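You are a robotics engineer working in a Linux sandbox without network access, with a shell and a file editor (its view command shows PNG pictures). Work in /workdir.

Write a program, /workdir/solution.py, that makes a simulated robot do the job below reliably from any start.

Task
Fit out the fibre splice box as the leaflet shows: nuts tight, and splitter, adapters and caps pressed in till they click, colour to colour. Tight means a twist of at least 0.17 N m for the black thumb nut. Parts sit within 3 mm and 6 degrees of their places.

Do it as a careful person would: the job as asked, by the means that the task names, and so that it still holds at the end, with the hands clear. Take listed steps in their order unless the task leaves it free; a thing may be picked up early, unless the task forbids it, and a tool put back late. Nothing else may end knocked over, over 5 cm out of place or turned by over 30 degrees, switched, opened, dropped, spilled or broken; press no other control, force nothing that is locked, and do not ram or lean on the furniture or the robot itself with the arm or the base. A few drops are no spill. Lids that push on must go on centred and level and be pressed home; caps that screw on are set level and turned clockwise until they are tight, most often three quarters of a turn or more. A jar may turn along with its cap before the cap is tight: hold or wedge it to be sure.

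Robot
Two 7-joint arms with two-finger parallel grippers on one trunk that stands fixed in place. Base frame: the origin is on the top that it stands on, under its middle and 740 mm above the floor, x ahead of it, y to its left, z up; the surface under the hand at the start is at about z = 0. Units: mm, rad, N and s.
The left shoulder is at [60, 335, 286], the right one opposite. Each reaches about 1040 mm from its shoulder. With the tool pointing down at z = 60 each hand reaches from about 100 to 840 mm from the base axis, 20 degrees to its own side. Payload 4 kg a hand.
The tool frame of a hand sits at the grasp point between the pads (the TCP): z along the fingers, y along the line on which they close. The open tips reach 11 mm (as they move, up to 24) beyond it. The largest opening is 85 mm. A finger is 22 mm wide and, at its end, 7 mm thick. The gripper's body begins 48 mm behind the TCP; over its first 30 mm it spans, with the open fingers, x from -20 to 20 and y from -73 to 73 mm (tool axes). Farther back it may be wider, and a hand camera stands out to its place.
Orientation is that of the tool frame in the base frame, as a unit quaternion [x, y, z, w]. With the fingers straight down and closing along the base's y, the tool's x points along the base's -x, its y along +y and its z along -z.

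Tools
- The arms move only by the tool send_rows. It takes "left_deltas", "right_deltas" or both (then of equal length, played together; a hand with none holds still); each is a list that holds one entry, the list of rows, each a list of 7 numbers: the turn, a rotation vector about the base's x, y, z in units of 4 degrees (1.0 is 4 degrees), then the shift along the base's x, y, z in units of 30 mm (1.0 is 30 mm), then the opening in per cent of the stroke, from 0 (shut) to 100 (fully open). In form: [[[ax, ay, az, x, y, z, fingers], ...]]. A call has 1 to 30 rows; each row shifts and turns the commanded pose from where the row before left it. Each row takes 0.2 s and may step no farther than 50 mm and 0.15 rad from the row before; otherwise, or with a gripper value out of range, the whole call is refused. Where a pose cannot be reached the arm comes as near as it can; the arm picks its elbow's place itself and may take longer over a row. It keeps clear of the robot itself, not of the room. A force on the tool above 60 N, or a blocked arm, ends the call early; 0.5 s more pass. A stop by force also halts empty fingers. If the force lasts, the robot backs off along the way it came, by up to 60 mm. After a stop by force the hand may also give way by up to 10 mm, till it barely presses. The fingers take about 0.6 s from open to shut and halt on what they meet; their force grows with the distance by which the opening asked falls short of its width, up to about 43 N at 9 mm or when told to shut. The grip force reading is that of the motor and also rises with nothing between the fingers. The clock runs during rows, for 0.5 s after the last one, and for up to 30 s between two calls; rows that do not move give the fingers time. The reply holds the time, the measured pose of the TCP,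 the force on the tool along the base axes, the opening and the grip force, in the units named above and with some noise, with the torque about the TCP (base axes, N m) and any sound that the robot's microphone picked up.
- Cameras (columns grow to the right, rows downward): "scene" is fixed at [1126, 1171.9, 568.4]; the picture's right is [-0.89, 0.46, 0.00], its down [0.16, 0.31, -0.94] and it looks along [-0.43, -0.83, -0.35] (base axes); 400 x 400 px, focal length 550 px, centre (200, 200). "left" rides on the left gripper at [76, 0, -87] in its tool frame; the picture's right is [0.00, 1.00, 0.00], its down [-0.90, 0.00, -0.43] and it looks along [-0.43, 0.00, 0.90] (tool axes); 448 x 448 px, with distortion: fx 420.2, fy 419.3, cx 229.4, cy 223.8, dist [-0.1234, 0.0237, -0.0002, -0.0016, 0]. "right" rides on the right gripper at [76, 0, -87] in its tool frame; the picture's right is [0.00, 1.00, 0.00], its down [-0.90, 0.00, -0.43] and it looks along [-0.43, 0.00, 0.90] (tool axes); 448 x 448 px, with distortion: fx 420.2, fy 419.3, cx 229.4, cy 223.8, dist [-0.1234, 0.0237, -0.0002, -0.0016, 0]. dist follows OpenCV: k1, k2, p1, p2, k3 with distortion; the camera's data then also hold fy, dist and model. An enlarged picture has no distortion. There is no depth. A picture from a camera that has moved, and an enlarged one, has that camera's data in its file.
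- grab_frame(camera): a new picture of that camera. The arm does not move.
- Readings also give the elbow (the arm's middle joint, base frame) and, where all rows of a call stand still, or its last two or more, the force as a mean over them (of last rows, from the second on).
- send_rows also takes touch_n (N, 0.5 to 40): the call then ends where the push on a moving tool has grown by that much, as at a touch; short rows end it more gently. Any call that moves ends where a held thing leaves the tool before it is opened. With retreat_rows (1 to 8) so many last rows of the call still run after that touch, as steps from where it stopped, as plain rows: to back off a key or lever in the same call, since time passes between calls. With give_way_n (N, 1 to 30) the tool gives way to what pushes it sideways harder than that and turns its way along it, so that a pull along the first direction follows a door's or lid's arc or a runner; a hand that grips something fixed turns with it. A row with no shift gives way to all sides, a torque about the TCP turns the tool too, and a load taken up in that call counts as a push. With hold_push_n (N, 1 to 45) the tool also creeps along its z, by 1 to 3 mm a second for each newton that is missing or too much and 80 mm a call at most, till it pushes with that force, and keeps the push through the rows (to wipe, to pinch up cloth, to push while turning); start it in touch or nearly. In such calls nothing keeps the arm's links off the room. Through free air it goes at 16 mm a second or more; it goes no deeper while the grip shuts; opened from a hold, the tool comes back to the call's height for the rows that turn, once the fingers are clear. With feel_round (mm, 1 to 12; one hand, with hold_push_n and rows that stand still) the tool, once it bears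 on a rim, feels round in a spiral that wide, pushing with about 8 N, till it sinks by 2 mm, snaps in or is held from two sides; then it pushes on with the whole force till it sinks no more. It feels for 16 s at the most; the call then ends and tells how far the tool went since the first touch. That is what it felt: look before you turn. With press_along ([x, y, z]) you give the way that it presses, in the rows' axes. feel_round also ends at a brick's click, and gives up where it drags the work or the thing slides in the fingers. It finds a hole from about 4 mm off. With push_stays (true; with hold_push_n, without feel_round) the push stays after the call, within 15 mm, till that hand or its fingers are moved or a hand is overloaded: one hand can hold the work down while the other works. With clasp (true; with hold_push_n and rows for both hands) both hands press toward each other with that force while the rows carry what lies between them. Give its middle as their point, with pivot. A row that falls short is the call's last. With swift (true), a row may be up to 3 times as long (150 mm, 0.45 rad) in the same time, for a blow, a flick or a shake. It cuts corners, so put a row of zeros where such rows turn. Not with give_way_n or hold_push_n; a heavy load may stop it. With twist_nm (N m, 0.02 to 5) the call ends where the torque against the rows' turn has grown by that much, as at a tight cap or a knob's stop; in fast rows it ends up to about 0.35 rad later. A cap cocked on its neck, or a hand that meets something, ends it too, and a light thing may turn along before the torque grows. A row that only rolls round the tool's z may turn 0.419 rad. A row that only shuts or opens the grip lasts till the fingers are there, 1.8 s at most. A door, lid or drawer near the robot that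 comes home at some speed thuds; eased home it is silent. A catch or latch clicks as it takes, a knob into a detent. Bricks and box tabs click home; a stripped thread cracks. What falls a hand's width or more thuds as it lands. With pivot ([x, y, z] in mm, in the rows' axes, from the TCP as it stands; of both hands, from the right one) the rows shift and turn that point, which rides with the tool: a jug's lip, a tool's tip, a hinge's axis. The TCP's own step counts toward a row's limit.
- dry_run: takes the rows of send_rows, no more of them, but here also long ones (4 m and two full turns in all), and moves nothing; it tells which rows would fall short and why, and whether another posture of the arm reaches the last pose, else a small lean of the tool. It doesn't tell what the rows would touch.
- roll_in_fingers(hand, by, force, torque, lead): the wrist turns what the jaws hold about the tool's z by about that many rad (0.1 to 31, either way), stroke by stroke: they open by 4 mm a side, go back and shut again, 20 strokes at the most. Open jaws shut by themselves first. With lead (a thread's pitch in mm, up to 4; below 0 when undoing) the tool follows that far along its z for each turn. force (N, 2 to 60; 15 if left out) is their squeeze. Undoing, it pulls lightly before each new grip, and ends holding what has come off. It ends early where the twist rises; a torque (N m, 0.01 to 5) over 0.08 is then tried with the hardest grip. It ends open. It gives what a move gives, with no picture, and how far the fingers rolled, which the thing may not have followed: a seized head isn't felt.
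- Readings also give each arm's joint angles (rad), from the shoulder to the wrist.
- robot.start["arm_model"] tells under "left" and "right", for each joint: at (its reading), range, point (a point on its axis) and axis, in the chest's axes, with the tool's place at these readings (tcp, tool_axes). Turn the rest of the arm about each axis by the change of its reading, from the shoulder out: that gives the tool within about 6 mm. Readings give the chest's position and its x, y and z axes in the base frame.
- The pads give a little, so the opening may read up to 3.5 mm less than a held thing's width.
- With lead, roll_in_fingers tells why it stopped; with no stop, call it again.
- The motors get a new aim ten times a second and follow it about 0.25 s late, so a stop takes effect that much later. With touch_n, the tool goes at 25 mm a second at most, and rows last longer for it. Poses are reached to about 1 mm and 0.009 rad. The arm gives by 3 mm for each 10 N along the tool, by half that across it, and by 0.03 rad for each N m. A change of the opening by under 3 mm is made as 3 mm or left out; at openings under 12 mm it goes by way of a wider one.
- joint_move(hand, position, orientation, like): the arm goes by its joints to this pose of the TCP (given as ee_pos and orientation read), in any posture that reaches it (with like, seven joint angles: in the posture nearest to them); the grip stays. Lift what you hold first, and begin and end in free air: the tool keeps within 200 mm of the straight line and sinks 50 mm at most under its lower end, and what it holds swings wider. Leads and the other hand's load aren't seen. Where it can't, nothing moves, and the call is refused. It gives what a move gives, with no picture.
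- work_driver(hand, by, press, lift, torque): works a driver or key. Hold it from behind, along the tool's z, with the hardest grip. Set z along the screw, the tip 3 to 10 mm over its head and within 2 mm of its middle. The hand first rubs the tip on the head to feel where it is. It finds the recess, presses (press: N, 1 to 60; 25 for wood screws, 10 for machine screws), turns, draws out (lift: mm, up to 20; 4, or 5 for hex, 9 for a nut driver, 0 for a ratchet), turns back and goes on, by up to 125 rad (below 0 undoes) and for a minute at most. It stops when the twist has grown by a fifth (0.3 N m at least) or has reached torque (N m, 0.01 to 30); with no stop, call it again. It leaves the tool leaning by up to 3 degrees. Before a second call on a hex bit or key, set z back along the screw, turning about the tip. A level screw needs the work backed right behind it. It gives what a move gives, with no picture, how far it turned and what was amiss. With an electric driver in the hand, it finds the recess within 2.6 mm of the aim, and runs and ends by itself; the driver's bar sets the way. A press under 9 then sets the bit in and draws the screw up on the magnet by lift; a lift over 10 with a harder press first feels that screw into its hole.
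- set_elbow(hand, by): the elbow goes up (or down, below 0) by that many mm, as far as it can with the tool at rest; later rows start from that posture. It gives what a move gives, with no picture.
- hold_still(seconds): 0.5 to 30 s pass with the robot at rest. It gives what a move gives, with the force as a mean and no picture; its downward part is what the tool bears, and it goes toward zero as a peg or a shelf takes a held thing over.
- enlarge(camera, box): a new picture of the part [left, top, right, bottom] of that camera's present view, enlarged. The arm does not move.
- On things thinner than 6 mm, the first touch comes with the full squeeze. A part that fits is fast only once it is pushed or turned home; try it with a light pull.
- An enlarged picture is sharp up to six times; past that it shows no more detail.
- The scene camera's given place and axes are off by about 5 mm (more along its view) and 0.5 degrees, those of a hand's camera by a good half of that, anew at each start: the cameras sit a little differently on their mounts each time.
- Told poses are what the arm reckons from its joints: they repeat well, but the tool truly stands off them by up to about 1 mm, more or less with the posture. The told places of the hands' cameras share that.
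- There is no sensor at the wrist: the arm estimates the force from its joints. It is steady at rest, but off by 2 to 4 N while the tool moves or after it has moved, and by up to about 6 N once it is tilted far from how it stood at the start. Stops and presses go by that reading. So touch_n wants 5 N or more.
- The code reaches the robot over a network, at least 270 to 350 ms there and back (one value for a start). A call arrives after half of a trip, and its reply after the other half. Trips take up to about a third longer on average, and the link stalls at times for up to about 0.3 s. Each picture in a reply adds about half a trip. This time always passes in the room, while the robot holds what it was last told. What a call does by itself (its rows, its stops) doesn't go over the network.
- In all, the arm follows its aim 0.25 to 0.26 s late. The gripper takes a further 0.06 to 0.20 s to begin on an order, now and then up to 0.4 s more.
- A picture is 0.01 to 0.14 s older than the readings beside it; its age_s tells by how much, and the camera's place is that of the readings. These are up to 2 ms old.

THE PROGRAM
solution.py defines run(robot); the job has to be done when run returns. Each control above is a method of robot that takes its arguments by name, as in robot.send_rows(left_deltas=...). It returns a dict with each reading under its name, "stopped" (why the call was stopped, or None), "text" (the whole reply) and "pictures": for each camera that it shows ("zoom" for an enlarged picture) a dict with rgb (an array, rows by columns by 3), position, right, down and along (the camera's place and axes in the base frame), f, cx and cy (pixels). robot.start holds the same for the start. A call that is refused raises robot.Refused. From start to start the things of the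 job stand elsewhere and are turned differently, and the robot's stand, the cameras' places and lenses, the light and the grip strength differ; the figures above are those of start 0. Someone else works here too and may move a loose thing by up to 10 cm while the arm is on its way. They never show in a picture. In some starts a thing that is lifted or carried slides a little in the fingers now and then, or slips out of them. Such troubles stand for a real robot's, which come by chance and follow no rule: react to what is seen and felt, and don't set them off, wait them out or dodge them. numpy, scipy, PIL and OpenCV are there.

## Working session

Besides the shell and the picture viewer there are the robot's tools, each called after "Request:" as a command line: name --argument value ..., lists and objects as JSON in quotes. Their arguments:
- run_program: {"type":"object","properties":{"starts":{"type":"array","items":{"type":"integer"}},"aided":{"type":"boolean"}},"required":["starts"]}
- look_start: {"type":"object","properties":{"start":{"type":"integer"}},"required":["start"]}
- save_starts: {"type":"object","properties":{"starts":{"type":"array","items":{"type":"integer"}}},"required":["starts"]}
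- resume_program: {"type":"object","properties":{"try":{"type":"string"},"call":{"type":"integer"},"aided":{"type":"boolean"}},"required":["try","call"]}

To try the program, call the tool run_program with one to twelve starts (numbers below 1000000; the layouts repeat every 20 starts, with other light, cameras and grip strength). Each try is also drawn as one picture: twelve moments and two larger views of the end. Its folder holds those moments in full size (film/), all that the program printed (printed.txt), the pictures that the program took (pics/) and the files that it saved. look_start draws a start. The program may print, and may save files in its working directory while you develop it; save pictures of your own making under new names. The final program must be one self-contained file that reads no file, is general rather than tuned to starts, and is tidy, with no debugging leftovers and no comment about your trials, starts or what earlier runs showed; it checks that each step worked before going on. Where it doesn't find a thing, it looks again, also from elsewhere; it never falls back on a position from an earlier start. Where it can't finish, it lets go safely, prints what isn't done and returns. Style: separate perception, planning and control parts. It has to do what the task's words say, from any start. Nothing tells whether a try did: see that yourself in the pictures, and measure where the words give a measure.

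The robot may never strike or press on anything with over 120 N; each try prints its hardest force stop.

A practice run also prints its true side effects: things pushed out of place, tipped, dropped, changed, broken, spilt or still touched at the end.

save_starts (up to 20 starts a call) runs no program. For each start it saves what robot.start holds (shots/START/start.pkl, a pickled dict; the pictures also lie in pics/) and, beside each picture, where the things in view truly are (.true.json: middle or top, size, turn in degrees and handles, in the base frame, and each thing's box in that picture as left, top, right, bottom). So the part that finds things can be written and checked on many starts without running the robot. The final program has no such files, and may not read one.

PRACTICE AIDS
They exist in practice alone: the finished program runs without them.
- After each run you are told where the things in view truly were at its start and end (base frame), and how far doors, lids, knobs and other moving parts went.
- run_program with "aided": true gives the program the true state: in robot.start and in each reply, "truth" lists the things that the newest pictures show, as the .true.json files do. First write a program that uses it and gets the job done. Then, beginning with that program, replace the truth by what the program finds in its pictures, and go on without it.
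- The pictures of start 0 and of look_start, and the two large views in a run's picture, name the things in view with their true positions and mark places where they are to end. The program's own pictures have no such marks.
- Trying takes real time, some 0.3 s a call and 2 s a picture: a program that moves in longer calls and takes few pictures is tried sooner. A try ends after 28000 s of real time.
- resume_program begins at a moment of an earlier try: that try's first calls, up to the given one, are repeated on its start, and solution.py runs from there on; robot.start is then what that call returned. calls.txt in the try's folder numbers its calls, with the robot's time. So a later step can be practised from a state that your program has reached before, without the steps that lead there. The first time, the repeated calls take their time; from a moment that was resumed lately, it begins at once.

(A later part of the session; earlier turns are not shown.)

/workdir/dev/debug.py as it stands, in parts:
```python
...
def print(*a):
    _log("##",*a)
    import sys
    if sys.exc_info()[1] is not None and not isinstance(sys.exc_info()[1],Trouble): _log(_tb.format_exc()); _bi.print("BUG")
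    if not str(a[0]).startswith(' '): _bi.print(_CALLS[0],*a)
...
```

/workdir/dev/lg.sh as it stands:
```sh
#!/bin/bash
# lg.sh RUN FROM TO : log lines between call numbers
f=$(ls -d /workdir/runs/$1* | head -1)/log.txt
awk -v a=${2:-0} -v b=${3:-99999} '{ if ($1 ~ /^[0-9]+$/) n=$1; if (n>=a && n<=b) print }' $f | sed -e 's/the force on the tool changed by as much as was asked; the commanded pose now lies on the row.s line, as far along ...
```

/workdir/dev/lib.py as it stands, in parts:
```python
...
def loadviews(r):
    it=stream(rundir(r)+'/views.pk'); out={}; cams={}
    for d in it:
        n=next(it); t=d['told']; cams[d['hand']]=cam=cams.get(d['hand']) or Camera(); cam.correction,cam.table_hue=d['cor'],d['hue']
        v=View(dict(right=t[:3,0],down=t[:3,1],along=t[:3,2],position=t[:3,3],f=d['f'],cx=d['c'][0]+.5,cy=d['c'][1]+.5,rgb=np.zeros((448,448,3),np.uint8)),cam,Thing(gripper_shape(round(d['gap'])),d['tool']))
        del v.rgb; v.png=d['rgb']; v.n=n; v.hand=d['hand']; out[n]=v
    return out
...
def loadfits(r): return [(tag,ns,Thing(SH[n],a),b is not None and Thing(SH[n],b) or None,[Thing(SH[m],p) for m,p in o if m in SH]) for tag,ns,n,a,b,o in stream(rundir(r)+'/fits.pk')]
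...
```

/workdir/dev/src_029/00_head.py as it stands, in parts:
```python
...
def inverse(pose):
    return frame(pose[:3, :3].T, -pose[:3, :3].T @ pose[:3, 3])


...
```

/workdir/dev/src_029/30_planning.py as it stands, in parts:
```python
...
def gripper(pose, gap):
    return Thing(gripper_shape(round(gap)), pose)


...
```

View /workdir/runs/029_start197/film.png

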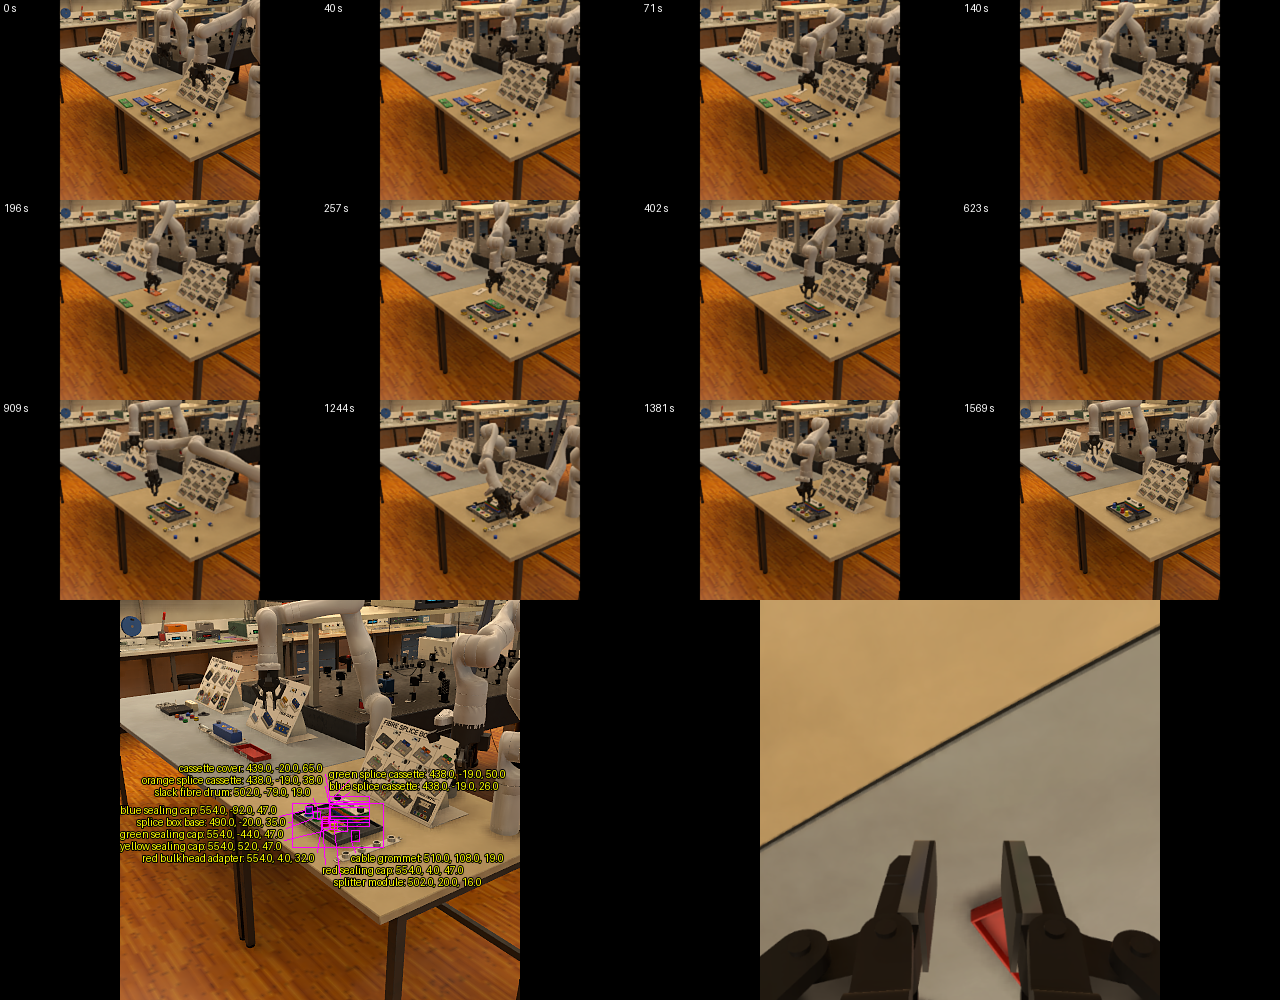

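```bash
cd /workdir; W=200 dev/lg.sh 029_start197 355 470 | grep -v "^      err"
```

```text
356 924s l 14  [608.5, 350.6, 115.7] F [2.8, 1.3, 1.3] gap 85.3 0.1
359 926s l 4  [547.4, 384.4, 115.9] F [2.7, 0.3, -2.0] gap 85.3 0.0
   recognise [357, 360] grommet [578.  367.3  13. ] (578.2,368.2,12.2 y150.5 z[ 0. -0.  1.]) 
   pick left  w 15 play 14 cost 0.0 (578.3,368.2,29.8 y-119.5 z[-0.  0. -1.])
363 931s l 4  [578.6, 368.2, 79.3] F [3.0, 0.8, -0.7] gap 29.2 0.0
364 933s l 2  [578.5, 367.3, 57.7] F [2.4, 0.1, -0.3] gap 29.2 0.0
365 935s l 8 {'touch_n': 8} [578.3, 368.5, 29.3] F [2.1, 0.2, -0.6] gap 29.2 0.0
366 936s l 1  [578.3, 368.6, 29.4] F [1.5, 0.1, -1.0] gap 15.0 31.6
   held 367 [ 0.3  0.4 -0.3] [-0.2 -1.1  0.1] moved 0.6 1.2 (577.8,368.1,12.5 y150.4 z[-0.01 -0.02  1.  ]) 
368 939s l 4  [577.9, 368.9, 84.6] F [2.7, 0.9, -0.9] gap 15.0 32.3
370 945s l 22  [508.4, 108.9, 124.7] F [1.0, 0.9, -1.1] gap 15.0 32.0
   held 371 [-0.  -0.5 -0. ] [-0.1 -0.6  1.5] moved 0.5 0.6 (509.4,109.3,107.9 y-91.4 z[0.01 0.   1.  ]) 
     fit measure_box 372 [0.5 0.4 0. ] [ 0.  0. -0.] support 0.85 
373 948s l 4  [508.2, 108.6, 53.5] F [3.0, 1.2, -1.7] gap 15.0 31.6
374 949s l 14 {'touch_n': 8} [508.8, 108.2, 47.9] F [0.7, 1.2, 0.5] gap 15.0 32.0 stopped in row 5: TOUCH
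375 951s l 12 {'touch_n': 12.0} [508.6, 107.8, 47.2] F [0.6, 1.3, 0.0] gap 15.0 31.6 stopped in row 4: TOUCH
376 952s l 2  [510.0, 108.2, 54.0] F [2.3, 0.9, 0.2] gap 15.0 32.3
377 954s l 15 {'touch_n': 8} [509.8, 108.1, 49.1] F [2.3, 0.9, -0.5] gap 15.0 31.5 stopped in row 6: TOUCH
378 956s l 13 {'touch_n': 12.0} [509.3, 107.6, 49.0] F [2.0, 1.1, -0.8] gap 15.0 31.5 stopped in row 4: TOUCH
379 957s l 2  [507.7, 107.7, 53.3] F [3.1, 0.4, -0.7] gap 15.0 32.1
380 959s l 14 {'touch_n': 8} [507.6, 107.8, 48.7] F [1.8, 1.7, -0.7] gap 15.0 31.6 stopped in row 6: TOUCH
381 961s l 13 {'touch_n': 12.0} [508.0, 107.8, 48.6] F [2.3, 1.6, 0.4] gap 15.0 31.3 stopped in row 4: TOUCH
382 962s l 2  [508.9, 108.8, 53.5] F [2.4, 1.0, -1.4] gap 15.0 32.1
383 964s l 14 {'touch_n': 8} [508.9, 108.3, 48.4] F [3.0, 0.6, 0.2] gap 15.0 32.1 stopped in row 6: TOUCH
384 966s l 13 {'touch_n': 12.0} [509.0, 108.2, 48.3] F [2.8, 0.1, 0.9] gap 15.0 32.0 stopped in row 4: TOUCH
385 967s l 2  [508.9, 106.9, 53.3] F [2.3, 0.4, -0.5] gap 15.0 31.8
386 969s l 14 {'touch_n': 8} [508.8, 106.9, 49.0] F [1.8, 1.5, 0.0] gap 15.0 31.9 stopped in row 5: TOUCH
387 971s l 13 {'touch_n': 12.0} [508.8, 107.1, 48.8] F [2.4, 1.0, -0.4] gap 15.0 31.8 stopped in row 4: TOUCH
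388 972s l 5  [508.1, 107.4, 126.0] F [1.8, 0.4, -0.1] gap 15.0 31.7
390 974s l 3  [508.1, 107.5, 125.5] F [1.9, 0.4, -0.1] gap 15.0 31.3
   held 391 [ 0.1 -0.  -0.1] [ 0.  -0.1  0. ] moved 0.1 0.1 (509.3,107.9,108.8 y-89.9 z[0.01 0.   1.  ]) 
     fit measure_box 392 [-0.  -0.   0.2] [ 0.  0. -0.] support 0.84 
393 977s l 4  [508.5, 107.9, 53.2] F [1.3, 0.3, -0.5] gap 15.0 32.4
394 979s l 14 {'touch_n': 8} [509.4, 107.4, 48.7] F [2.2, 0.8, 0.8] gap 15.0 32.4 stopped in row 6: TOUCH
395 981s l 13 {'touch_n': 12.0} [508.5, 108.0, 47.3] F [2.0, -0.8, -0.7] gap 15.0 31.7 stopped in row 5: TOUCH
396 982s l 2  [510.0, 107.4, 54.2] F [1.9, 1.2, 0.3] gap 15.0 31.4
397 984s l 15 {'touch_n': 8} [509.9, 107.3, 49.0] F [3.8, 0.9, 0.4] gap 15.0 31.4 stopped in row 6: TOUCH
398 986s l 13 {'touch_n': 12.0} [509.0, 107.8, 48.4] F [3.0, 1.1, 0.1] gap 15.0 31.4 stopped in row 5: TOUCH
399 987s l 2  [507.4, 107.6, 54.3] F [2.7, 1.1, -0.9] gap 15.0 31.7
400 989s l 15 {'touch_n': 8} [507.9, 107.6, 48.7] F [1.5, -0.3, -0.2] gap 15.0 31.6 stopped in row 6: TOUCH
401 991s l 13 {'touch_n': 12.0} [508.2, 107.5, 48.9] F [2.0, 0.3, 0.7] gap 15.0 32.1 stopped in row 4: TOUCH
402 992s l 2  [509.5, 108.5, 53.8] F [2.1, 1.2, -1.2] gap 15.0 32.2
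403 994s l 14 {'touch_n': 8} [509.0, 108.4, 48.0] F [0.7, -0.8, 0.2] gap 15.0 31.5 stopped in row 5: TOUCH
404 996s l 12 {'touch_n': 12.0} [508.8, 108.0, 47.7] F [2.6, -0.5, -1.5] gap 15.0 31.6 stopped in row 4: TOUCH
405 997s l 2  [508.3, 106.7, 53.3] F [2.5, 1.0, -1.6] gap 15.0 31.9
406 999s l 14 {'touch_n': 8} [508.9, 106.7, 49.5] F [2.3, 1.7, -0.4] gap 15.0 31.6 stopped in row 5: TOUCH
407 1000s l 13 {'touch_n': 12.0} [508.6, 107.6, 48.3] F [2.1, 1.1, -0.5] gap 15.0 31.5 stopped in row 5: TOUCH
408 1002s l 5  [508.4, 107.7, 125.8] F [1.4, 0.7, -0.8] gap 15.0 31.6
## Trying again: the grommet does not go in.
411 1007s l 15  [550.0, 279.5, 84.9] F [2.0, 0.6, -0.8] gap 15.0 31.7
412 1008s l 3  [550.2, 278.5, 50.2] F [2.0, 2.0, -0.8] gap 15.0 31.4
413 1011s l 11 {'touch_n': 6} [550.3, 279.4, 29.5] F [2.2, 1.1, 0.9] gap 15.0 32.1 stopped in row 11: TOUCH
414 1013s l 1  [550.4, 279.4, 29.5] F [2.6, 0.7, -0.1] gap 26.9 0.0
416 1015s l 4  [550.8, 278.3, 84.2] F [2.8, 0.1, 0.4] gap 26.9 0.1
418 1019s l 14  [509.7, 108.3, 125.4] F [1.5, -0.6, 0.0] gap 26.9 0.0
     fit measure_box 419 [-0.2 -0.1  0.1] [ 0.  0. -0.] support 0.83 
     fit is_on_seat 419 [-0.2 -0.7  0.2] [ 0.3 -0.  -0.5] support 0.25 like 0.38
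422 1024s l 14  [515.1, 280.1, 115.5] F [2.1, -1.0, 0.2] gap 85.3 0.0
425 1026s l 4  [584.5, 280.4, 115.5] F [3.0, 0.7, -0.6] gap 85.3 0.0
   recognise [423, 426] grommet [550. 280.  13.] (550.2,281.2,12.9 y1.4 z[-0. -0.  1.]) 
   pick left  w 15 play 14 cost 0.0 (550.2,281.2,30.5 y-88.6 z[ 0.  0. -1.])
429 1031s l 4  [550.0, 281.5, 80.8] F [2.8, 0.8, 0.4] gap 29.2 0.1
430 1032s l 2  [549.6, 280.8, 58.3] F [2.3, -0.7, -1.2] gap 29.2 0.1
431 1034s l 8 {'touch_n': 8} [549.9, 281.1, 30.2] F [2.4, 0.1, 0.5] gap 29.2 0.1
432 1036s l 1  [550.0, 281.1, 30.4] F [2.5, 0.0, 0.9] gap 15.0 31.9
   held 433 [-0.   0.1  0.1] [-0.1  0.4 -0.1] moved 0.1 0.4 (550.1,281.2,12.8 y1.5 z[0.   0.01 1.  ]) 
434 1038s l 4  [550.3, 281.5, 85.6] F [0.9, 1.3, -0.7] gap 15.0 32.1
436 1043s l 16  [509.7, 107.3, 124.6] F [2.4, 2.3, -1.1] gap 15.0 31.9
   held 437 [-0.  0. -0.] [0.1 0.  0.2] moved 0.1 0.1 (509.4,107.4,107.1 y89.6 z[ 0. -0.  1.]) 
     fit measure_box 438 [0.  0.  0.1] [ 0. -0.  0.] support 0.86 
439 1046s l 4  [509.6, 107.8, 53.9] F [2.3, 0.2, -0.2] gap 15.0 32.0
440 1049s l 14 {'touch_n': 8} [509.8, 107.7, 36.3] F [1.8, 0.8, 0.5] gap 15.0 32.1 stopped in row 11: TOUCH
441 1050s l 1  [509.9, 107.7, 36.2] F [2.3, 0.9, -0.4] gap 22.8 0.0
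443 1052s l 5  [511.6, 107.6, 125.5] F [1.4, 1.7, 0.7] gap 22.8 0.1
     fit measure_box 444 [-0.1  0.1  0.1] [0. 0. 0.] support 0.85 
     fit is_on_seat 444 [ 0.1 -0.4 -0.2] [-0.   0.1  0.3] support 0.68 like 0.98
##   DONE grommet 1052
447 1057s l 13  [427.7, 279.7, 113.4] F [1.8, -0.3, -0.5] gap 85.3 0.1
450 1060s l 4  [357.9, 274.7, 112.9] F [2.4, 0.5, 1.1] gap 85.3 0.1
   recognise [448, 451] blue adapter [392.9 283.   12.1] (392.8,283.8,11.0 y-175.8 z[-0.07  1.   -0.  ]) 
   pick left  w 24.5 play 14.0 cost 0.0 (393.2,277.4,27.2 y-85.8 z[ 0. -0. -1.])
454 1063s l 4  [392.7, 277.7, 77.0] F [2.7, 1.0, 0.2] gap 38.8 0.1
455 1065s l 2  [392.5, 277.7, 55.1] F [3.6, 1.2, 0.8] gap 38.8 0.0
456 1067s l 8 {'touch_n': 8} [394.2, 277.4, 27.6] F [2.6, 0.8, 0.7] gap 38.8 0.0
457 1068s l 1  [394.2, 277.4, 27.6] F [2.6, 0.9, 0.7] gap 23.1 31.6
   held 458 [ 0.2 -1.1 -0.7] [-0.   0.7  0.2] moved 1.3 0.8 (393.9,283.7,11.7 y-176.0 z[-0.07  1.   -0.02]) 
459 1071s l 4  [394.1, 277.2, 82.7] F [2.8, 0.2, -0.9] gap 23.1 32.2
461 1076s l 20  [500.7, 290.7, 105.3] F [1.1, 1.2, -1.8] gap 23.1 31.8
462 1079s l 11  [550.6, 296.9, 115.9] F [2.0, 1.0, -1.7] gap 23.1 31.7
464 1084s r 18  [524.3, -11.7, 225.7] F [-1.4, -1.0, -1.7] gap 84.7 0.0
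465 1087s r 10  [549.8, 207.3, 181.6] F [-0.9, -1.8, -2.2] gap 84.7 0.0
   held 466 [-0.   0.2  0.1] [-0.   0.2  0. ] moved 0.2 0.2 (550.5,281.1,109.3 y0.0 z[ 0.   -0.71  0.7 ]) 
     fit hand_over 467 [-0.3  1.2 -0.6] [-0.2  0.1  0.1] support 0.76 like 0.88
468 1090s r 3  [550.9, 239.8, 151.5] F [-1.6, -1.2, -0.1] gap 24.1 0.0
469 1093s r 8 {'touch_n': 8} [550.7, 260.3, 131.2] F [-1.8, -0.7, -1.1] gap 24.1 0.0
470 1094s r 1  [550.7, 260.1, 131.3] F [-2.2, -1.0, -1.1] gap 13.6 32.1
```

```bash
cd /workdir; W=230 dev/lg.sh 029_start192 235 560 | grep "pick\|##\|recognise\|fallen\|held \|stock\|left the tool" | grep -v "fit fit_held"
```

```text
   recognise [240, 243] thumb nut [657.9 340.3   6.9] (658.2,340.7,7.0 y1.3 z[0. 0. 1.]) 
   pick left  w 24 play 14 cost 0.0 (658.2,340.7,26.7 y106.3 z[-0. -0. -1.])
   held 250 [ 0.1  0.6 -0.1] [ 0.  -0.1  2.1] moved 0.6 0.1 (658.7,340.9,7.1 y-0.8 z[0. 0. 1.]) 
253 593s l 30  [537.8, 148.3, 105.1] F [0.1, -0.3, -0.7] gap 0.0 34.3 stopped in row 17: the held thing left the tool; the commanded pose is now the measured one
## Trying again: the thumb nut left the fingers.
   stock [269, 272, 275] 1 [('thumb nut', [512.0, 162.0, 7.0])]
   fallen [269, 272, 275] thumb nut [538. 148.  20.] 160 (511.9,161.9,7.0 y19.6 z[ 0. -0.  1.]) -> (511.9,162.0,6.7 y15.0 z[-0.01 -0.    1.  ]) 
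   recognise [279, 282] thumb nut [511.9 161.9   7. ] (512.2,162.3,7.1 y-0.5 z[-0.  0.  1.]) 
   fallen [279, 282] thumb nut [512. 162.   7.] 20 (512.2,162.3,7.1 y-0.5 z[-0.  0.  1.]) -> (512.2,162.2,7.1 y8.1 z[-0.01  0.01  1.  ]) 
   pick left  w 24 play 14 cost 0.0 (512.2,162.3,26.8 y-90.5 z[ 0. -0. -1.])
   held 289 [ 0.2 -0.2 -0.3] [-0.   0.   1.9] moved 0.5 0.0 (512.4,162.0,7.4 y-2.4 z[-0.  0.  1.]) 
292 660s l 17  [435.3, -11.7, 123.5] F [-0.4, 0.0, 1.1] gap 0.0 34.5 stopped in row 15: the held thing left the tool; the commanded pose is now the measured one
## Trying again: the thumb nut left the fingers.
   stock [295, 298, 301, 307, 310, 313] 12 [('splitter', [443.0, 201.0, 7.0]), ('blue cap', [333.0, -148.0, 8.0]), ('green cap', [360.0, 193.0, 8.0]), ('drum', [643.0, 25.0, 13.0]), ('yellow cap', [595.0, 166.0, 8.0]), ('blue adap
   recognise [325, 328] thumb nut [565.7 368.   12. ] (565.0,368.3,12.4 y-148.4 z[-0.52  0.85 -0.  ]) 
   recognise [332, 335] thumb nut [565.  368.3  12.4] (564.0,369.0,11.9 y-136.1 z[-0.69  0.72  0.  ]) 
   pick left  w 24 play 14 cost 0.0 (572.7,360.0,28.1 y-46.1 z[-0.  0. -1.])
   held 342 None None None 
## Trying again: the thumb nut has slid in the fingers.
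   recognise [356, 359] thumb nut [370. 300.  12.] (370.6,298.2,12.0 y-75.1 z[-0.97 -0.26 -0.  ]) 
   pick left  w 24 play 14 cost 0.0 (382.7,301.4,28.3 y14.9 z[ 0.  0. -1.])
   held 366 None None None 
## Trying again: the thumb nut has slid in the fingers.
   recognise [380, 383] thumb nut [370. 300.  12.] None 
   fallen [380, 383] thumb nut [370. 300.  12.] 20 (370.0,300.0,12.0 y-90.0 z[-1.  0.  0.]) -> (371.7,300.6,14.5 y-87.0 z[-0.99 -0.06 -0.13]) 
   pick left  w 24 play 14 cost 5.5 (384.8,301.4,34.1 y3.3 z[-0.53 -0.03 -0.85])
   held 391 None None None 
## Trying again: the thumb nut has slid in the fingers.
   stock [406, 409, 412, 415, 418, 424, 427, 430, 433, 436] 12 [('blue cap', [333.0, -149.0, 8.0]), ('green cap', [360.0, 192.0, 8.0]), ('drum', [643.0, 25.0, 13.0]), ('yellow cap', [595.0, 166.0, 8.0]), ('grommet', [368.0, 297.0,
   stock [439, 442, 445] 0 []
   fallen [439, 442, 445] thumb nut [484. -85.  20.] 160 (483.7,-84.5,20.0 y0.0 z[0. 0. 1.]) -> (452.3,9.7,16.4 y44.5 z[ 0.7  -0.71  0.01]) 
   fallen [439, 442, 445, 452, 455] thumb nut [452.  10.  16.] 20 (452.3,9.7,16.4 y44.5 z[ 0.7  -0.71  0.01]) -> (453.5,10.0,17.9 y43.5 z[ 0.69 -0.72  0.  ]) 
## DRAG thumb nut (453.5,10.0,17.9 y43.5 z[ 0.69 -0.72  0.  ]) box [95. 30. 18.] ('left', '(453.4,9.9,53.7 y-165.0 z[ 0.  0. -1.])', array([16., 16.,  0.]))
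## Trying again: the thumb nut could not be taken hold of where it lay.
   stock [469, 472, 475] 0 []
   fallen [469, 472, 475] thumb nut [454.  10.  20.] 160 (453.5,10.0,20.0 y0.0 z[0. 0. 1.]) -> (459.0,15.3,17.3 y43.9 z[ 0.69 -0.72  0.  ]) 
   fallen [469, 472, 475, 479, 482] thumb nut [459.  15.  17.] 20 (459.0,15.3,17.3 y43.9 z[ 0.69 -0.72  0.  ]) -> (459.3,15.0,17.5 y43.5 z[ 0.69 -0.73 -0.01]) 
   pick left MAKESHIFT w 14 play 14 cost 1.0 (459.4,14.9,50.0 y-136.5 z[-0.  0. -1.])
   recognise [501, 504] thumb nut [530. 200.  12.] (530.0,200.1,12.0 y60.4 z[ 0.87 -0.49  0.  ]) 
   pick left  w 24 play 14 cost 0.0 (519.1,206.3,28.2 y-29.6 z[ 0. -0. -1.])
   held 511 [-0.  -0.3  0.1] [-0.  -0.3  0.3] moved 0.3 0.4 (530.1,200.4,11.9 y60.0 z[ 0.87 -0.5  -0.  ]) 
   held 520 [-0.2  0.3  0.3] [-0.  -0.  -0.3] moved 0.5 0.3 (529.8,199.5,109.2 y0.3 z[ 0.01 -0.71  0.71]) 
   held 527 [ 0.2 -0.1  0.3] [-0.   0.1  0.2] moved 0.4 0.1 (529.6,198.4,108.5 y0.1 z[ 0.01 -0.71  0.71]) 
   held 535 [-0.1 -0.5 -0.2] [-0.  -0.2  2.4] moved 0.5 0.2 (431.1,-21.2,104.3 y43.0 z[-0.  0.  1.]) 
##   DONE thumb nut 1257
   recognise [556, 559] drum [643.   25.1  13. ] (643.5,25.3,13.2 y-3.1 z[ 0. -0.  1.]) 
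   pick left  w 44 play 14 cost 0.0 (643.5,25.3,24.3 y-63.1 z[-0.  0. -1.])
```

```bash
cd /workdir/dev; cat show2.py; cat lib.py; python3 show2.py 3 1 029_start197:357,360,367,371,433,437
```

```text
from lib import *
# show2.py COLS SCALE run:view[,view] ...
ims=[]
for a in sys.argv[3:]:
    r,ns=a.split(':'); V=loadviews(r); F=loadfits(r)
    for n in map(int,ns.split(',')):
        t=[f[3] for f in F if n in f[1]]; im=draw(V[n],t[-1:]); cv2.putText(im,r[-3:]+':'+str(n),(2,14),0,0.5,(255,0,255)); ims.append(im)
save(ims,int(sys.argv[1]),float(sys.argv[2]))
import glob,json,pickle,time,sys
for _f in sorted(glob.glob('/workdir/src/*.py')): exec(compile(open(_f).read(),_f,'exec'))
np.set_printoptions(precision=2,suppress=True,linewidth=200)
def truth(s):
    d={}
    for f in glob.glob(f'/workdir/shots/{s%20}/pics/*.true.json'):
        for t in json.load(open(f))['things']: d[(t['name'],tuple(t['centre']))]=t
    return list(d.values())
MOUNT={h:frame(np.array([[0,1,0],[-0.9022,0,-0.4313],[-0.4313,0,0.9022]]).T,p) for h,p in (('left',(75.6,0.05,-86.05)),('right',(76.05,-1.2,-86.15)))}
def mkview(c,h,cam,gap=85):
    v=View(c,cam,None); v.gripper=Thing(gripper_shape(gap),v.told@inverse(MOUNT[h])); v.h=h; return v
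def draw(v,things,k=1,others=()):
    o=cv2.resize(v.rgb.astype(np.uint8),None,fx=k,fy=k,interpolation=cv2.INTER_CUBIC)
    for t in things:
        if t is None: continue
        for u in v.project(outline(v,t,others)[0]): cv2.circle(o,tuple(np.round(((u+0.5)*k-0.5)*8).astype(int)),6,(255,0,255),-1,cv2.LINE_AA,3)
    return o
PAL=np.array([(200,170,110),(255,255,255),(128,128,128),(0,0,0),(0,0,255),(0,200,0),(255,0,0),(255,255,0),(255,128,0),(90,0,90)],np.uint8)
def save(ims,cols,sc=1,f='/workdir/pics/z.png'):
    ims=[cv2.resize(i,None,fx=sc,fy=sc,interpolation=cv2.INTER_AREA) for i in ims]
    h=max(i.shape[0] for i in ims); w=max(i.shape[1] for i in ims)
    W=np.zeros((h*((len(ims)+cols-1)//cols),w*cols,3),np.uint8)
    for k,i in enumerate(ims): W[h*(k//cols):h*(k//cols)+i.shape[0],w*(k%cols):w*(k%cols)+i.shape[1]]=i
    cv2.imwrite(f,W[...,::-1])
def ps(p): return f'({p[0,3]:.1f},{p[1,3]:.1f},{p[2,3]:.1f} y{heading(p[:3,0]):.1f} z{p[:3,2].round(2)})'
ALL=[*CASSETTES.values(),COVER,NUT,NUT,DRUM,SPLITTER,GROMMET,GROMMET,*ADAPTERS.values(),*CAPS.values()]
SH={x.name:x for x in ALL+[BOX,BOARD,RACK]}
def rundir(r): return sorted(glob.glob(f'/workdir/runs/{r}*'))[0]
def stream(f):
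    with open(f,'rb') as F:
        while 1:
            try: yield pickle.load(F)
            except Exception: return
def loadviews(r):
    it=stream(rundir(r)+'/views.pk'); out={}; cams={}
    for d in it:
        n=next(it); t=d['told']; cams[d['hand']]=cam=cams.get(d['hand']) or Camera(); cam.correction,cam.table_hue=d['cor'],d['hue']
        v=View(dict(right=t[:3,0],down=t[:3,1],along=t[:3,2],position=t[:3,3],f=d['f'],cx=d['c'][0]+.5,cy=d['c'][1]+.5,rgb=np.zeros((448,448,3),np.uint8)),cam,Thing(gripper_shape(round(d['gap'])),d['tool']))
        del v.rgb; v.png=d['rgb']; v.n=n; v.hand=d['hand']; out[n]=v
    return out
View.rgb=cached_property(lambda s:cv2.imdecode(s.png,1).astype(np.float32)); View.rgb.__set_name__(View,'rgb')
def loadfits(r): return [(tag,ns,Thing(SH[n],a),b is not None and Thing(SH[n],b) or None,[Thing(SH[m],p) for m,p in o if m in SH]) for tag,ns,n,a,b,o in stream(rundir(r)+'/fits.pk')]
_VC={}
def case(n):
    c=dict(pickle.load(open('/workdir/dev/cases.pk','rb'))[n])
    if c['run'] not in _VC: _VC.clear(); _VC[c['run']]=loadviews(c['run'])
    V=_VC[c['run']]; c['far']=[V[k] for k in c['far']]; c['close']=[V[k] for k in c['close'] or []]
    c['others']=[Thing(SH[m],p) for m,p in c['others'] if m in SH]; c['shape']=SH[c['name']]; return c
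```

View /workdir/pics/z.png

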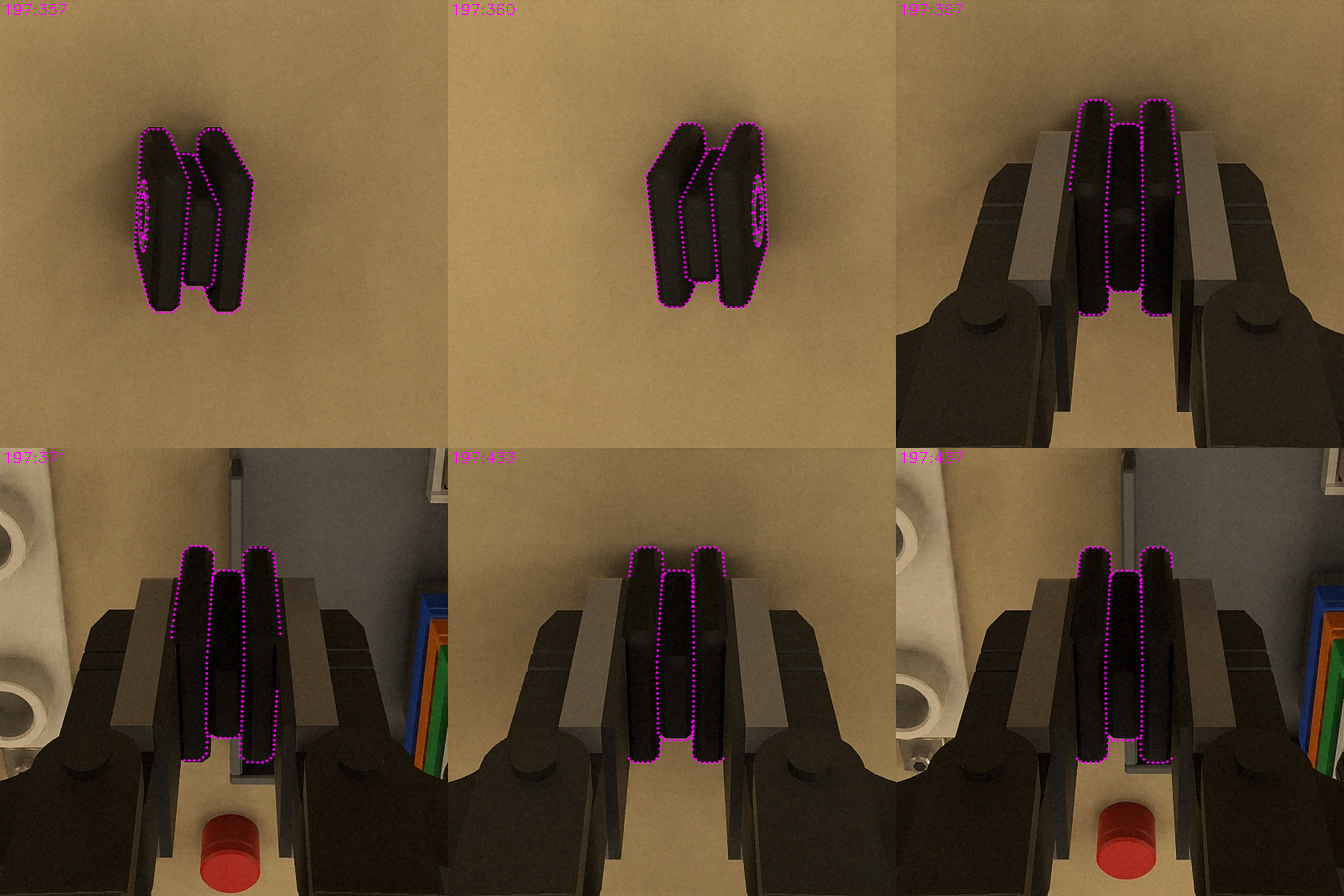

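```bash
cd /workdir/dev; cat > t32.py <<'E'
from lib import *
from collections import defaultdict
D=defaultdict(list)
for r in sys.argv[1:]:
    V=loadviews(r)
    for tag,ns,a,b,o in loadfits(r):
        if tag!='held' or b is None: continue
        v=V[ns[0]]; R=(inverse(v.gripper.pose)@b.pose)[:3,:3]
        if b.shape.round:
            e=math.degrees(math.asin(R[1,2])); key=b.shape.kind+('|' if abs(R[2,2])>0.7 else '-')
            if abs(e)>45: continue
            D[key].append((e,0,r,ns[0]))
        else:
            k=np.abs(R[1]).argmax(); ax=R[:,k]*np.sign(R[1,k]); D[b.shape.kind].append((math.degrees(ax[0]),math.degrees(ax[2]),r,ns[0]))
for k,L in D.items():
    A=np.array([l[:2] for l in L]); print(k,len(L),'mean',A.mean(0),'sd',A.std(0),[(round(l[0],1),round(l[1],1),l[2][-3:],l[3]) for l in sorted(L,key=lambda l:-max(abs(l[0]),abs(l[1])))[:5]])
E
python3 t32.py $(ls ../runs | grep "^02[89]"); cat t24.py
```

```text
cassette 149 mean [0.01 0.01] sd [0.17 0.15] [(0.5, 0.0, '182', 142), (-0.5, -0.0, '181', 137), (-0.4, -0.2, '205', 113), (0.0, -0.4, '207', 111), (-0.0, -0.4, '207', 107)]
cover 49 mean [-0.04 -0.03] sd [0.12 0.2 ] [(-0.2, 0.4, '196', 156), (-0.2, -0.4, '192', 192), (-0.1, -0.4, '192', 188), (-0.2, 0.4, '187', 164), (-0.1, 0.4, '185', 187)]
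nut| 101 mean [-0.03  0.  ] sd [0.18 0.  ] [(-0.6, 0, '184', 256), (-0.6, 0, '184', 252), (0.5, 0, '199', 200), (0.4, 0, '199', 196), (0.4, 0, '180', 234)]
drum| 47 mean [-0.01  0.  ] sd [0.14 0.  ] [(-0.4, 0, '199', 291), (-0.3, 0, '199', 295), (-0.3, 0, '185', 286), (-0.2, 0, '191', 268), (0.2, 0, '197', 264)]
splitter 95 mean [ 0.18 -0.02] sd [0.86 0.23] [(-2.1, 0.5, '184', 339), (2.0, -0.1, '198', 295), (1.9, -0.1, '198', 303), (-1.8, 0.3, '184', 331), (1.7, 0.0, '197', 311)]
grommet 99 mean [ 0.   -0.03] sd [0.46 0.26] [(1.9, 0.2, '194', 360), (1.7, -0.2, '192', 668), (-1.5, -0.2, '197', 391), (-1.5, -0.2, '197', 371), (-1.1, -0.5, '187', 355)]
adapter- 183 mean [0.01 0.  ] sd [0.2 0. ] [(0.9, 0, '181', 462), (0.7, 0, '199', 682), (-0.6, 0, '190', 593), (-0.5, 0, '197', 508), (-0.5, 0, '190', 602)]
adapter| 184 mean [-0.09  0.  ] sd [0.26 0.  ] [(-1.4, 0, '207', 480), (-1.1, 0, '207', 472), (-0.7, 0, '195', 516), (-0.7, 0, '191', 471), (-0.7, 0, '184', 512)]
cap| 185 mean [-0.02  0.  ] sd [0.21 0.  ] [(0.9, 0, '189', 640), (-0.5, 0, '180', 670), (0.5, 0, '193', 628), (-0.5, 0, '186', 693), (0.5, 0, '187', 687)]
nut- 2 mean [0.28 0.  ] sd [0.13 0.  ] [(0.4, 0, '192', 511), (0.1, 0, '192', 520)]
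cap- 2 mean [1. 0.] sd [0.35 0.  ] [(1.4, 0, '207', 710), (0.6, 0, '207', 702)]
import os; os.environ['OMP_NUM_THREADS']=os.environ['OPENBLAS_NUM_THREADS']='1'
from lib import *
cv2.setNumThreads(1)
from multiprocessing import Pool
def one(r):
    V=loadviews(r); out=[]; n=0; L={l.split()[1]:l for l in open(rundir(r)+'/log.txt') if l.startswith('   held')}
    for tag,ns,a,b,o in loadfits(r):
        if tag=='held':
            v=V[ns[0]]; c=fit_held(v,a,v.gripper.pose); n+=1; del v.rgb
            if (b is None)!=(c is None) or (b and distance(b.pose,c.pose)>1.2):
                d=lambda t:t and (v.gripper.pose[:3,:3].T@(t.pose-a.pose)[:3,3]).round(1)
                l=L[str(ns[0])]; T=eval(l[l.rindex(" [('T"):]) if "[('T" in l else None
                out.append(f'{r} {ns} {a.shape.name} {d(b)} -> {d(c)} true {T and d(a.at(shift(*T[0][1])@shift(*-7*(a.shape is COVER)*a.pose[:3,2])))}')
    return n,out
with Pool(2) as p:
    N=0
    for n,o in p.imap(one,[os.path.basename(d) for a in sys.argv[1:] for d in sorted(glob.glob(f'/workdir/runs/{a}*'))]):
        N+=n
        for x in o: print(x,flush=True)
print(N)
```

```bash
cd /workdir; cat > dev/t33.py <<'E'
import sys,glob,re
# insertion tries per step
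from collections import defaultdict,Counter
D=defaultdict(list)
for f in sorted(sum((glob.glob(f'/workdir/runs/{r}*/log.txt') for r in sys.argv[1:]),[])):
    n=0; on=False
    for l in open(f):
        if 'fit measure_box' in l and not on: on=True; n=0
        if ' pick ' in l: on=False
        if on and 'touch_n' in l: n+=1; c=l.split()[0]
        if 'DONE' in l:
            D[l.split()[-2]].append((n,f.split('start')[1].split('/')[0],c)); on=False
for k,L in D.items(): print(k,sorted(Counter(l[0] for l in L).items()),[l for l in L if l[0]>2])
E
python3 dev/t33.py 028 029
```

```text
cassette [(1, 42), (2, 21), (3, 2), (4, 2), (5, 1), (6, 3), (9, 1)] [(6, '180', '186'), (4, '183', '118'), (4, '185', '169'), (6, '187', '120'), (6, '191', '95'), (9, '191', '132'), (3, '193', '144'), (3, '199', '123'), (5, '207', '120')]
cover [(1, 24)] []
nut [(1, 48)] []
drum [(1, 23)] []
splitter [(1, 19), (2, 3), (9, 1)] [(9, '182', '395')]
grommet [(1, 31), (2, 9), (4, 1), (5, 5)] [(5, '182', '459'), (5, '183', '421'), (5, '184', '390'), (5, '186', '401'), (5, '187', '364'), (4, '193', '354')]
adapter [(1, 87), (2, 5)] []
cap [(1, 63), (2, 28), (3, 1)] [(3, '183', '739')]
```

```bash
cd /workdir/dev; python3 show2.py 3 1 028_start184:331,339 029_start198:295,303 029_start197:311 029_start207:480; cd ..; W=170 dev/lg.sh 028_start191 84 134 | grep -v "^      err"
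```

```text
84 162s r 26  [439.5, -68.6, 124.2] F [0.3, -2.2, -1.5] gap 56.0 43.8
   held 85 [-0.2  0.1 -0.4] [-0.  -0.1 -0.2] moved 0.4 0.1 (439.3,-69.7,108.0 y90.5 z[0. 0. 1.]) 
     fit measure_box 86 [-0.3 -0.1  0.1] [ 0. -0. -0.] support 0.98 
87 166s r 3  [439.0, -69.0, 95.6] F [-1.0, 0.2, -0.7] gap 56.0 43.5
88 168s r 25 {'touch_n': 8} [438.0, -69.2, 82.2] F [-0.4, -0.4, 0.6] gap 56.0 43.8 stopped in row 8: TOUCH
89 170s r 19 {'touch_n': 12.0} [438.7, -69.4, 82.4] F [-0.6, -0.4, -0.9] gap 56.0 43.6 stopped in row 3: TOUCH
90 171s r 2  [439.1, -69.0, 94.8] F [-0.1, -0.6, -2.6] gap 56.0 43.3
91 173s r 24 {'touch_n': 8} [438.9, -69.3, 90.4] F [-1.3, -0.8, -1.6] gap 56.0 43.4 stopped in row 5: TOUCH
92 175s r 21 {'touch_n': 12.0} [438.3, -69.3, 81.7] F [0.0, -1.2, 0.1] gap 56.0 43.7 stopped in row 6: TOUCH
93 176s r 2  [437.2, -69.3, 95.7] F [0.8, -0.8, -2.6] gap 56.0 43.6
94 179s r 25 {'touch_n': 8} [437.4, -69.0, 82.1] F [0.7, -0.1, -1.1] gap 56.0 43.5 stopped in row 7: TOUCH
95 183s r 19 {'touch_n': 12.0} [438.0, -69.1, 42.2] F [0.1, -1.4, 1.4] gap 56.0 42.9 stopped in row 16: TOUCH
96 184s r 1  [438.0, -69.1, 42.1] F [-0.1, -0.7, 1.3] gap 64.0 0.0
98 187s r 5  [436.4, -70.2, 130.9] F [0.3, -0.4, -1.1] gap 64.0 0.1
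     fit measure_box 99 [0.  0.  0.1] [ 0. -0. -0.] support 0.89 
     fit is_on_seat 99 [-0.1  0.4 -0.7] [ 0.2 -0.  -0.5] support 0.83 like 0.85
##   DONE blue cassette 187
102 191s r 8  [445.4, -308.6, 107.0] F [-0.4, 0.3, -0.2] gap 84.8 0.0
105 193s r 4  [515.4, -310.8, 106.8] F [-1.6, -0.6, -0.5] gap 84.8 0.1
   recognise [103, 106] orange cassette [ 479.9 -309.9    5.9] (479.8,-310.1,5.8 y88.0 z[ 0. -0.  1.]) 
   pick right  w 56 play 14 cost 0.0 (479.8,-310.1,22.0 y88.0 z[-0.  0. -1.])
109 199s r 4  [480.0, -310.2, 72.4] F [0.2, -0.8, -0.7] gap 70.0 0.1
110 200s r 2  [480.2, -310.0, 49.5] F [-0.1, -1.1, 0.0] gap 70.0 0.0
111 203s r 8 {'touch_n': 8} [479.9, -310.0, 21.6] F [-0.4, -1.2, 1.2] gap 70.0 0.0
112 205s r 1  [480.0, -310.5, 21.6] F [-0.4, -0.8, 0.5] gap 56.0 43.9
   held 113 [-0.7 -0.1 -0.1] [-0.  -0.2 -0.2] moved 0.7 0.2 (479.7,-310.8,5.9 y88.2 z[0. 0. 1.]) 
114 208s r 4  [480.0, -310.4, 76.7] F [-0.1, 0.0, -1.7] gap 56.0 43.1
116 213s r 22  [437.4, -69.6, 125.2] F [0.7, -1.8, 0.2] gap 56.0 44.2
   held 117 [0.1 0.4 0. ] [ 0.  -0.1 -0.2] moved 0.4 0.1 (437.5,-69.8,109.5 y90.0 z[-0.  0.  1.]) 
     fit measure_box 118 [ 0.1  0.  -0.1] [ 0. -0. -0.] support 0.98 
119 217s r 3  [437.5, -70.7, 94.5] F [-0.2, -1.6, 0.1] gap 56.0 43.6
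120 219s r 21 {'touch_n': 8} [437.7, -69.6, 81.6] F [-0.4, -1.8, 1.3] gap 56.0 43.3 stopped in row 8: TOUCH
121 221s r 16 {'touch_n': 12.0} [438.2, -69.6, 81.1] F [-0.7, -1.4, 0.4] gap 56.0 44.1 stopped in row 3: TOUCH
122 222s r 2  [438.1, -69.5, 95.1] F [0.1, -0.5, -1.9] gap 56.0 44.3
123 224s r 22 {'touch_n': 8} [438.8, -69.8, 81.4] F [-1.0, -0.7, 0.3] gap 56.0 43.7 stopped in row 7: TOUCH
124 226s r 16 {'touch_n': 12.0} [439.1, -69.9, 80.7] F [-0.9, -0.8, -1.3] gap 56.0 44.2 stopped in row 4: TOUCH
125 227s r 2  [437.8, -69.4, 94.1] F [-0.2, -0.4, -2.1] gap 56.0 43.6
126 230s r 21 {'touch_n': 8} [437.2, -69.8, 81.8] F [0.5, -1.1, -0.8] gap 56.0 43.9 stopped in row 7: TOUCH
127 231s r 16 {'touch_n': 12.0} [437.6, -69.4, 81.1] F [-0.5, -1.3, 1.6] gap 56.0 43.7 stopped in row 3: TOUCH
128 233s r 2  [437.9, -69.4, 94.6] F [0.5, 0.5, -1.8] gap 56.0 43.7
129 235s r 21 {'touch_n': 8} [437.7, -69.6, 81.1] F [0.8, -0.9, 0.5] gap 56.0 43.7 stopped in row 7: TOUCH
130 236s r 16 {'touch_n': 12.0} [438.1, -69.7, 81.1] F [0.2, -0.3, 0.0] gap 56.0 43.5 stopped in row 3: TOUCH
131 238s r 2  [437.5, -70.4, 94.7] F [0.2, -0.6, -2.3] gap 56.0 43.4
132 242s r 22 {'touch_n': 8} [437.8, -70.6, 52.9] F [0.5, -1.1, 0.8] gap 56.0 43.8 stopped in row 18: TOUCH
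133 244s r 1  [437.9, -70.7, 52.8] F [0.6, -0.5, 0.3] gap 64.0 0.1
```

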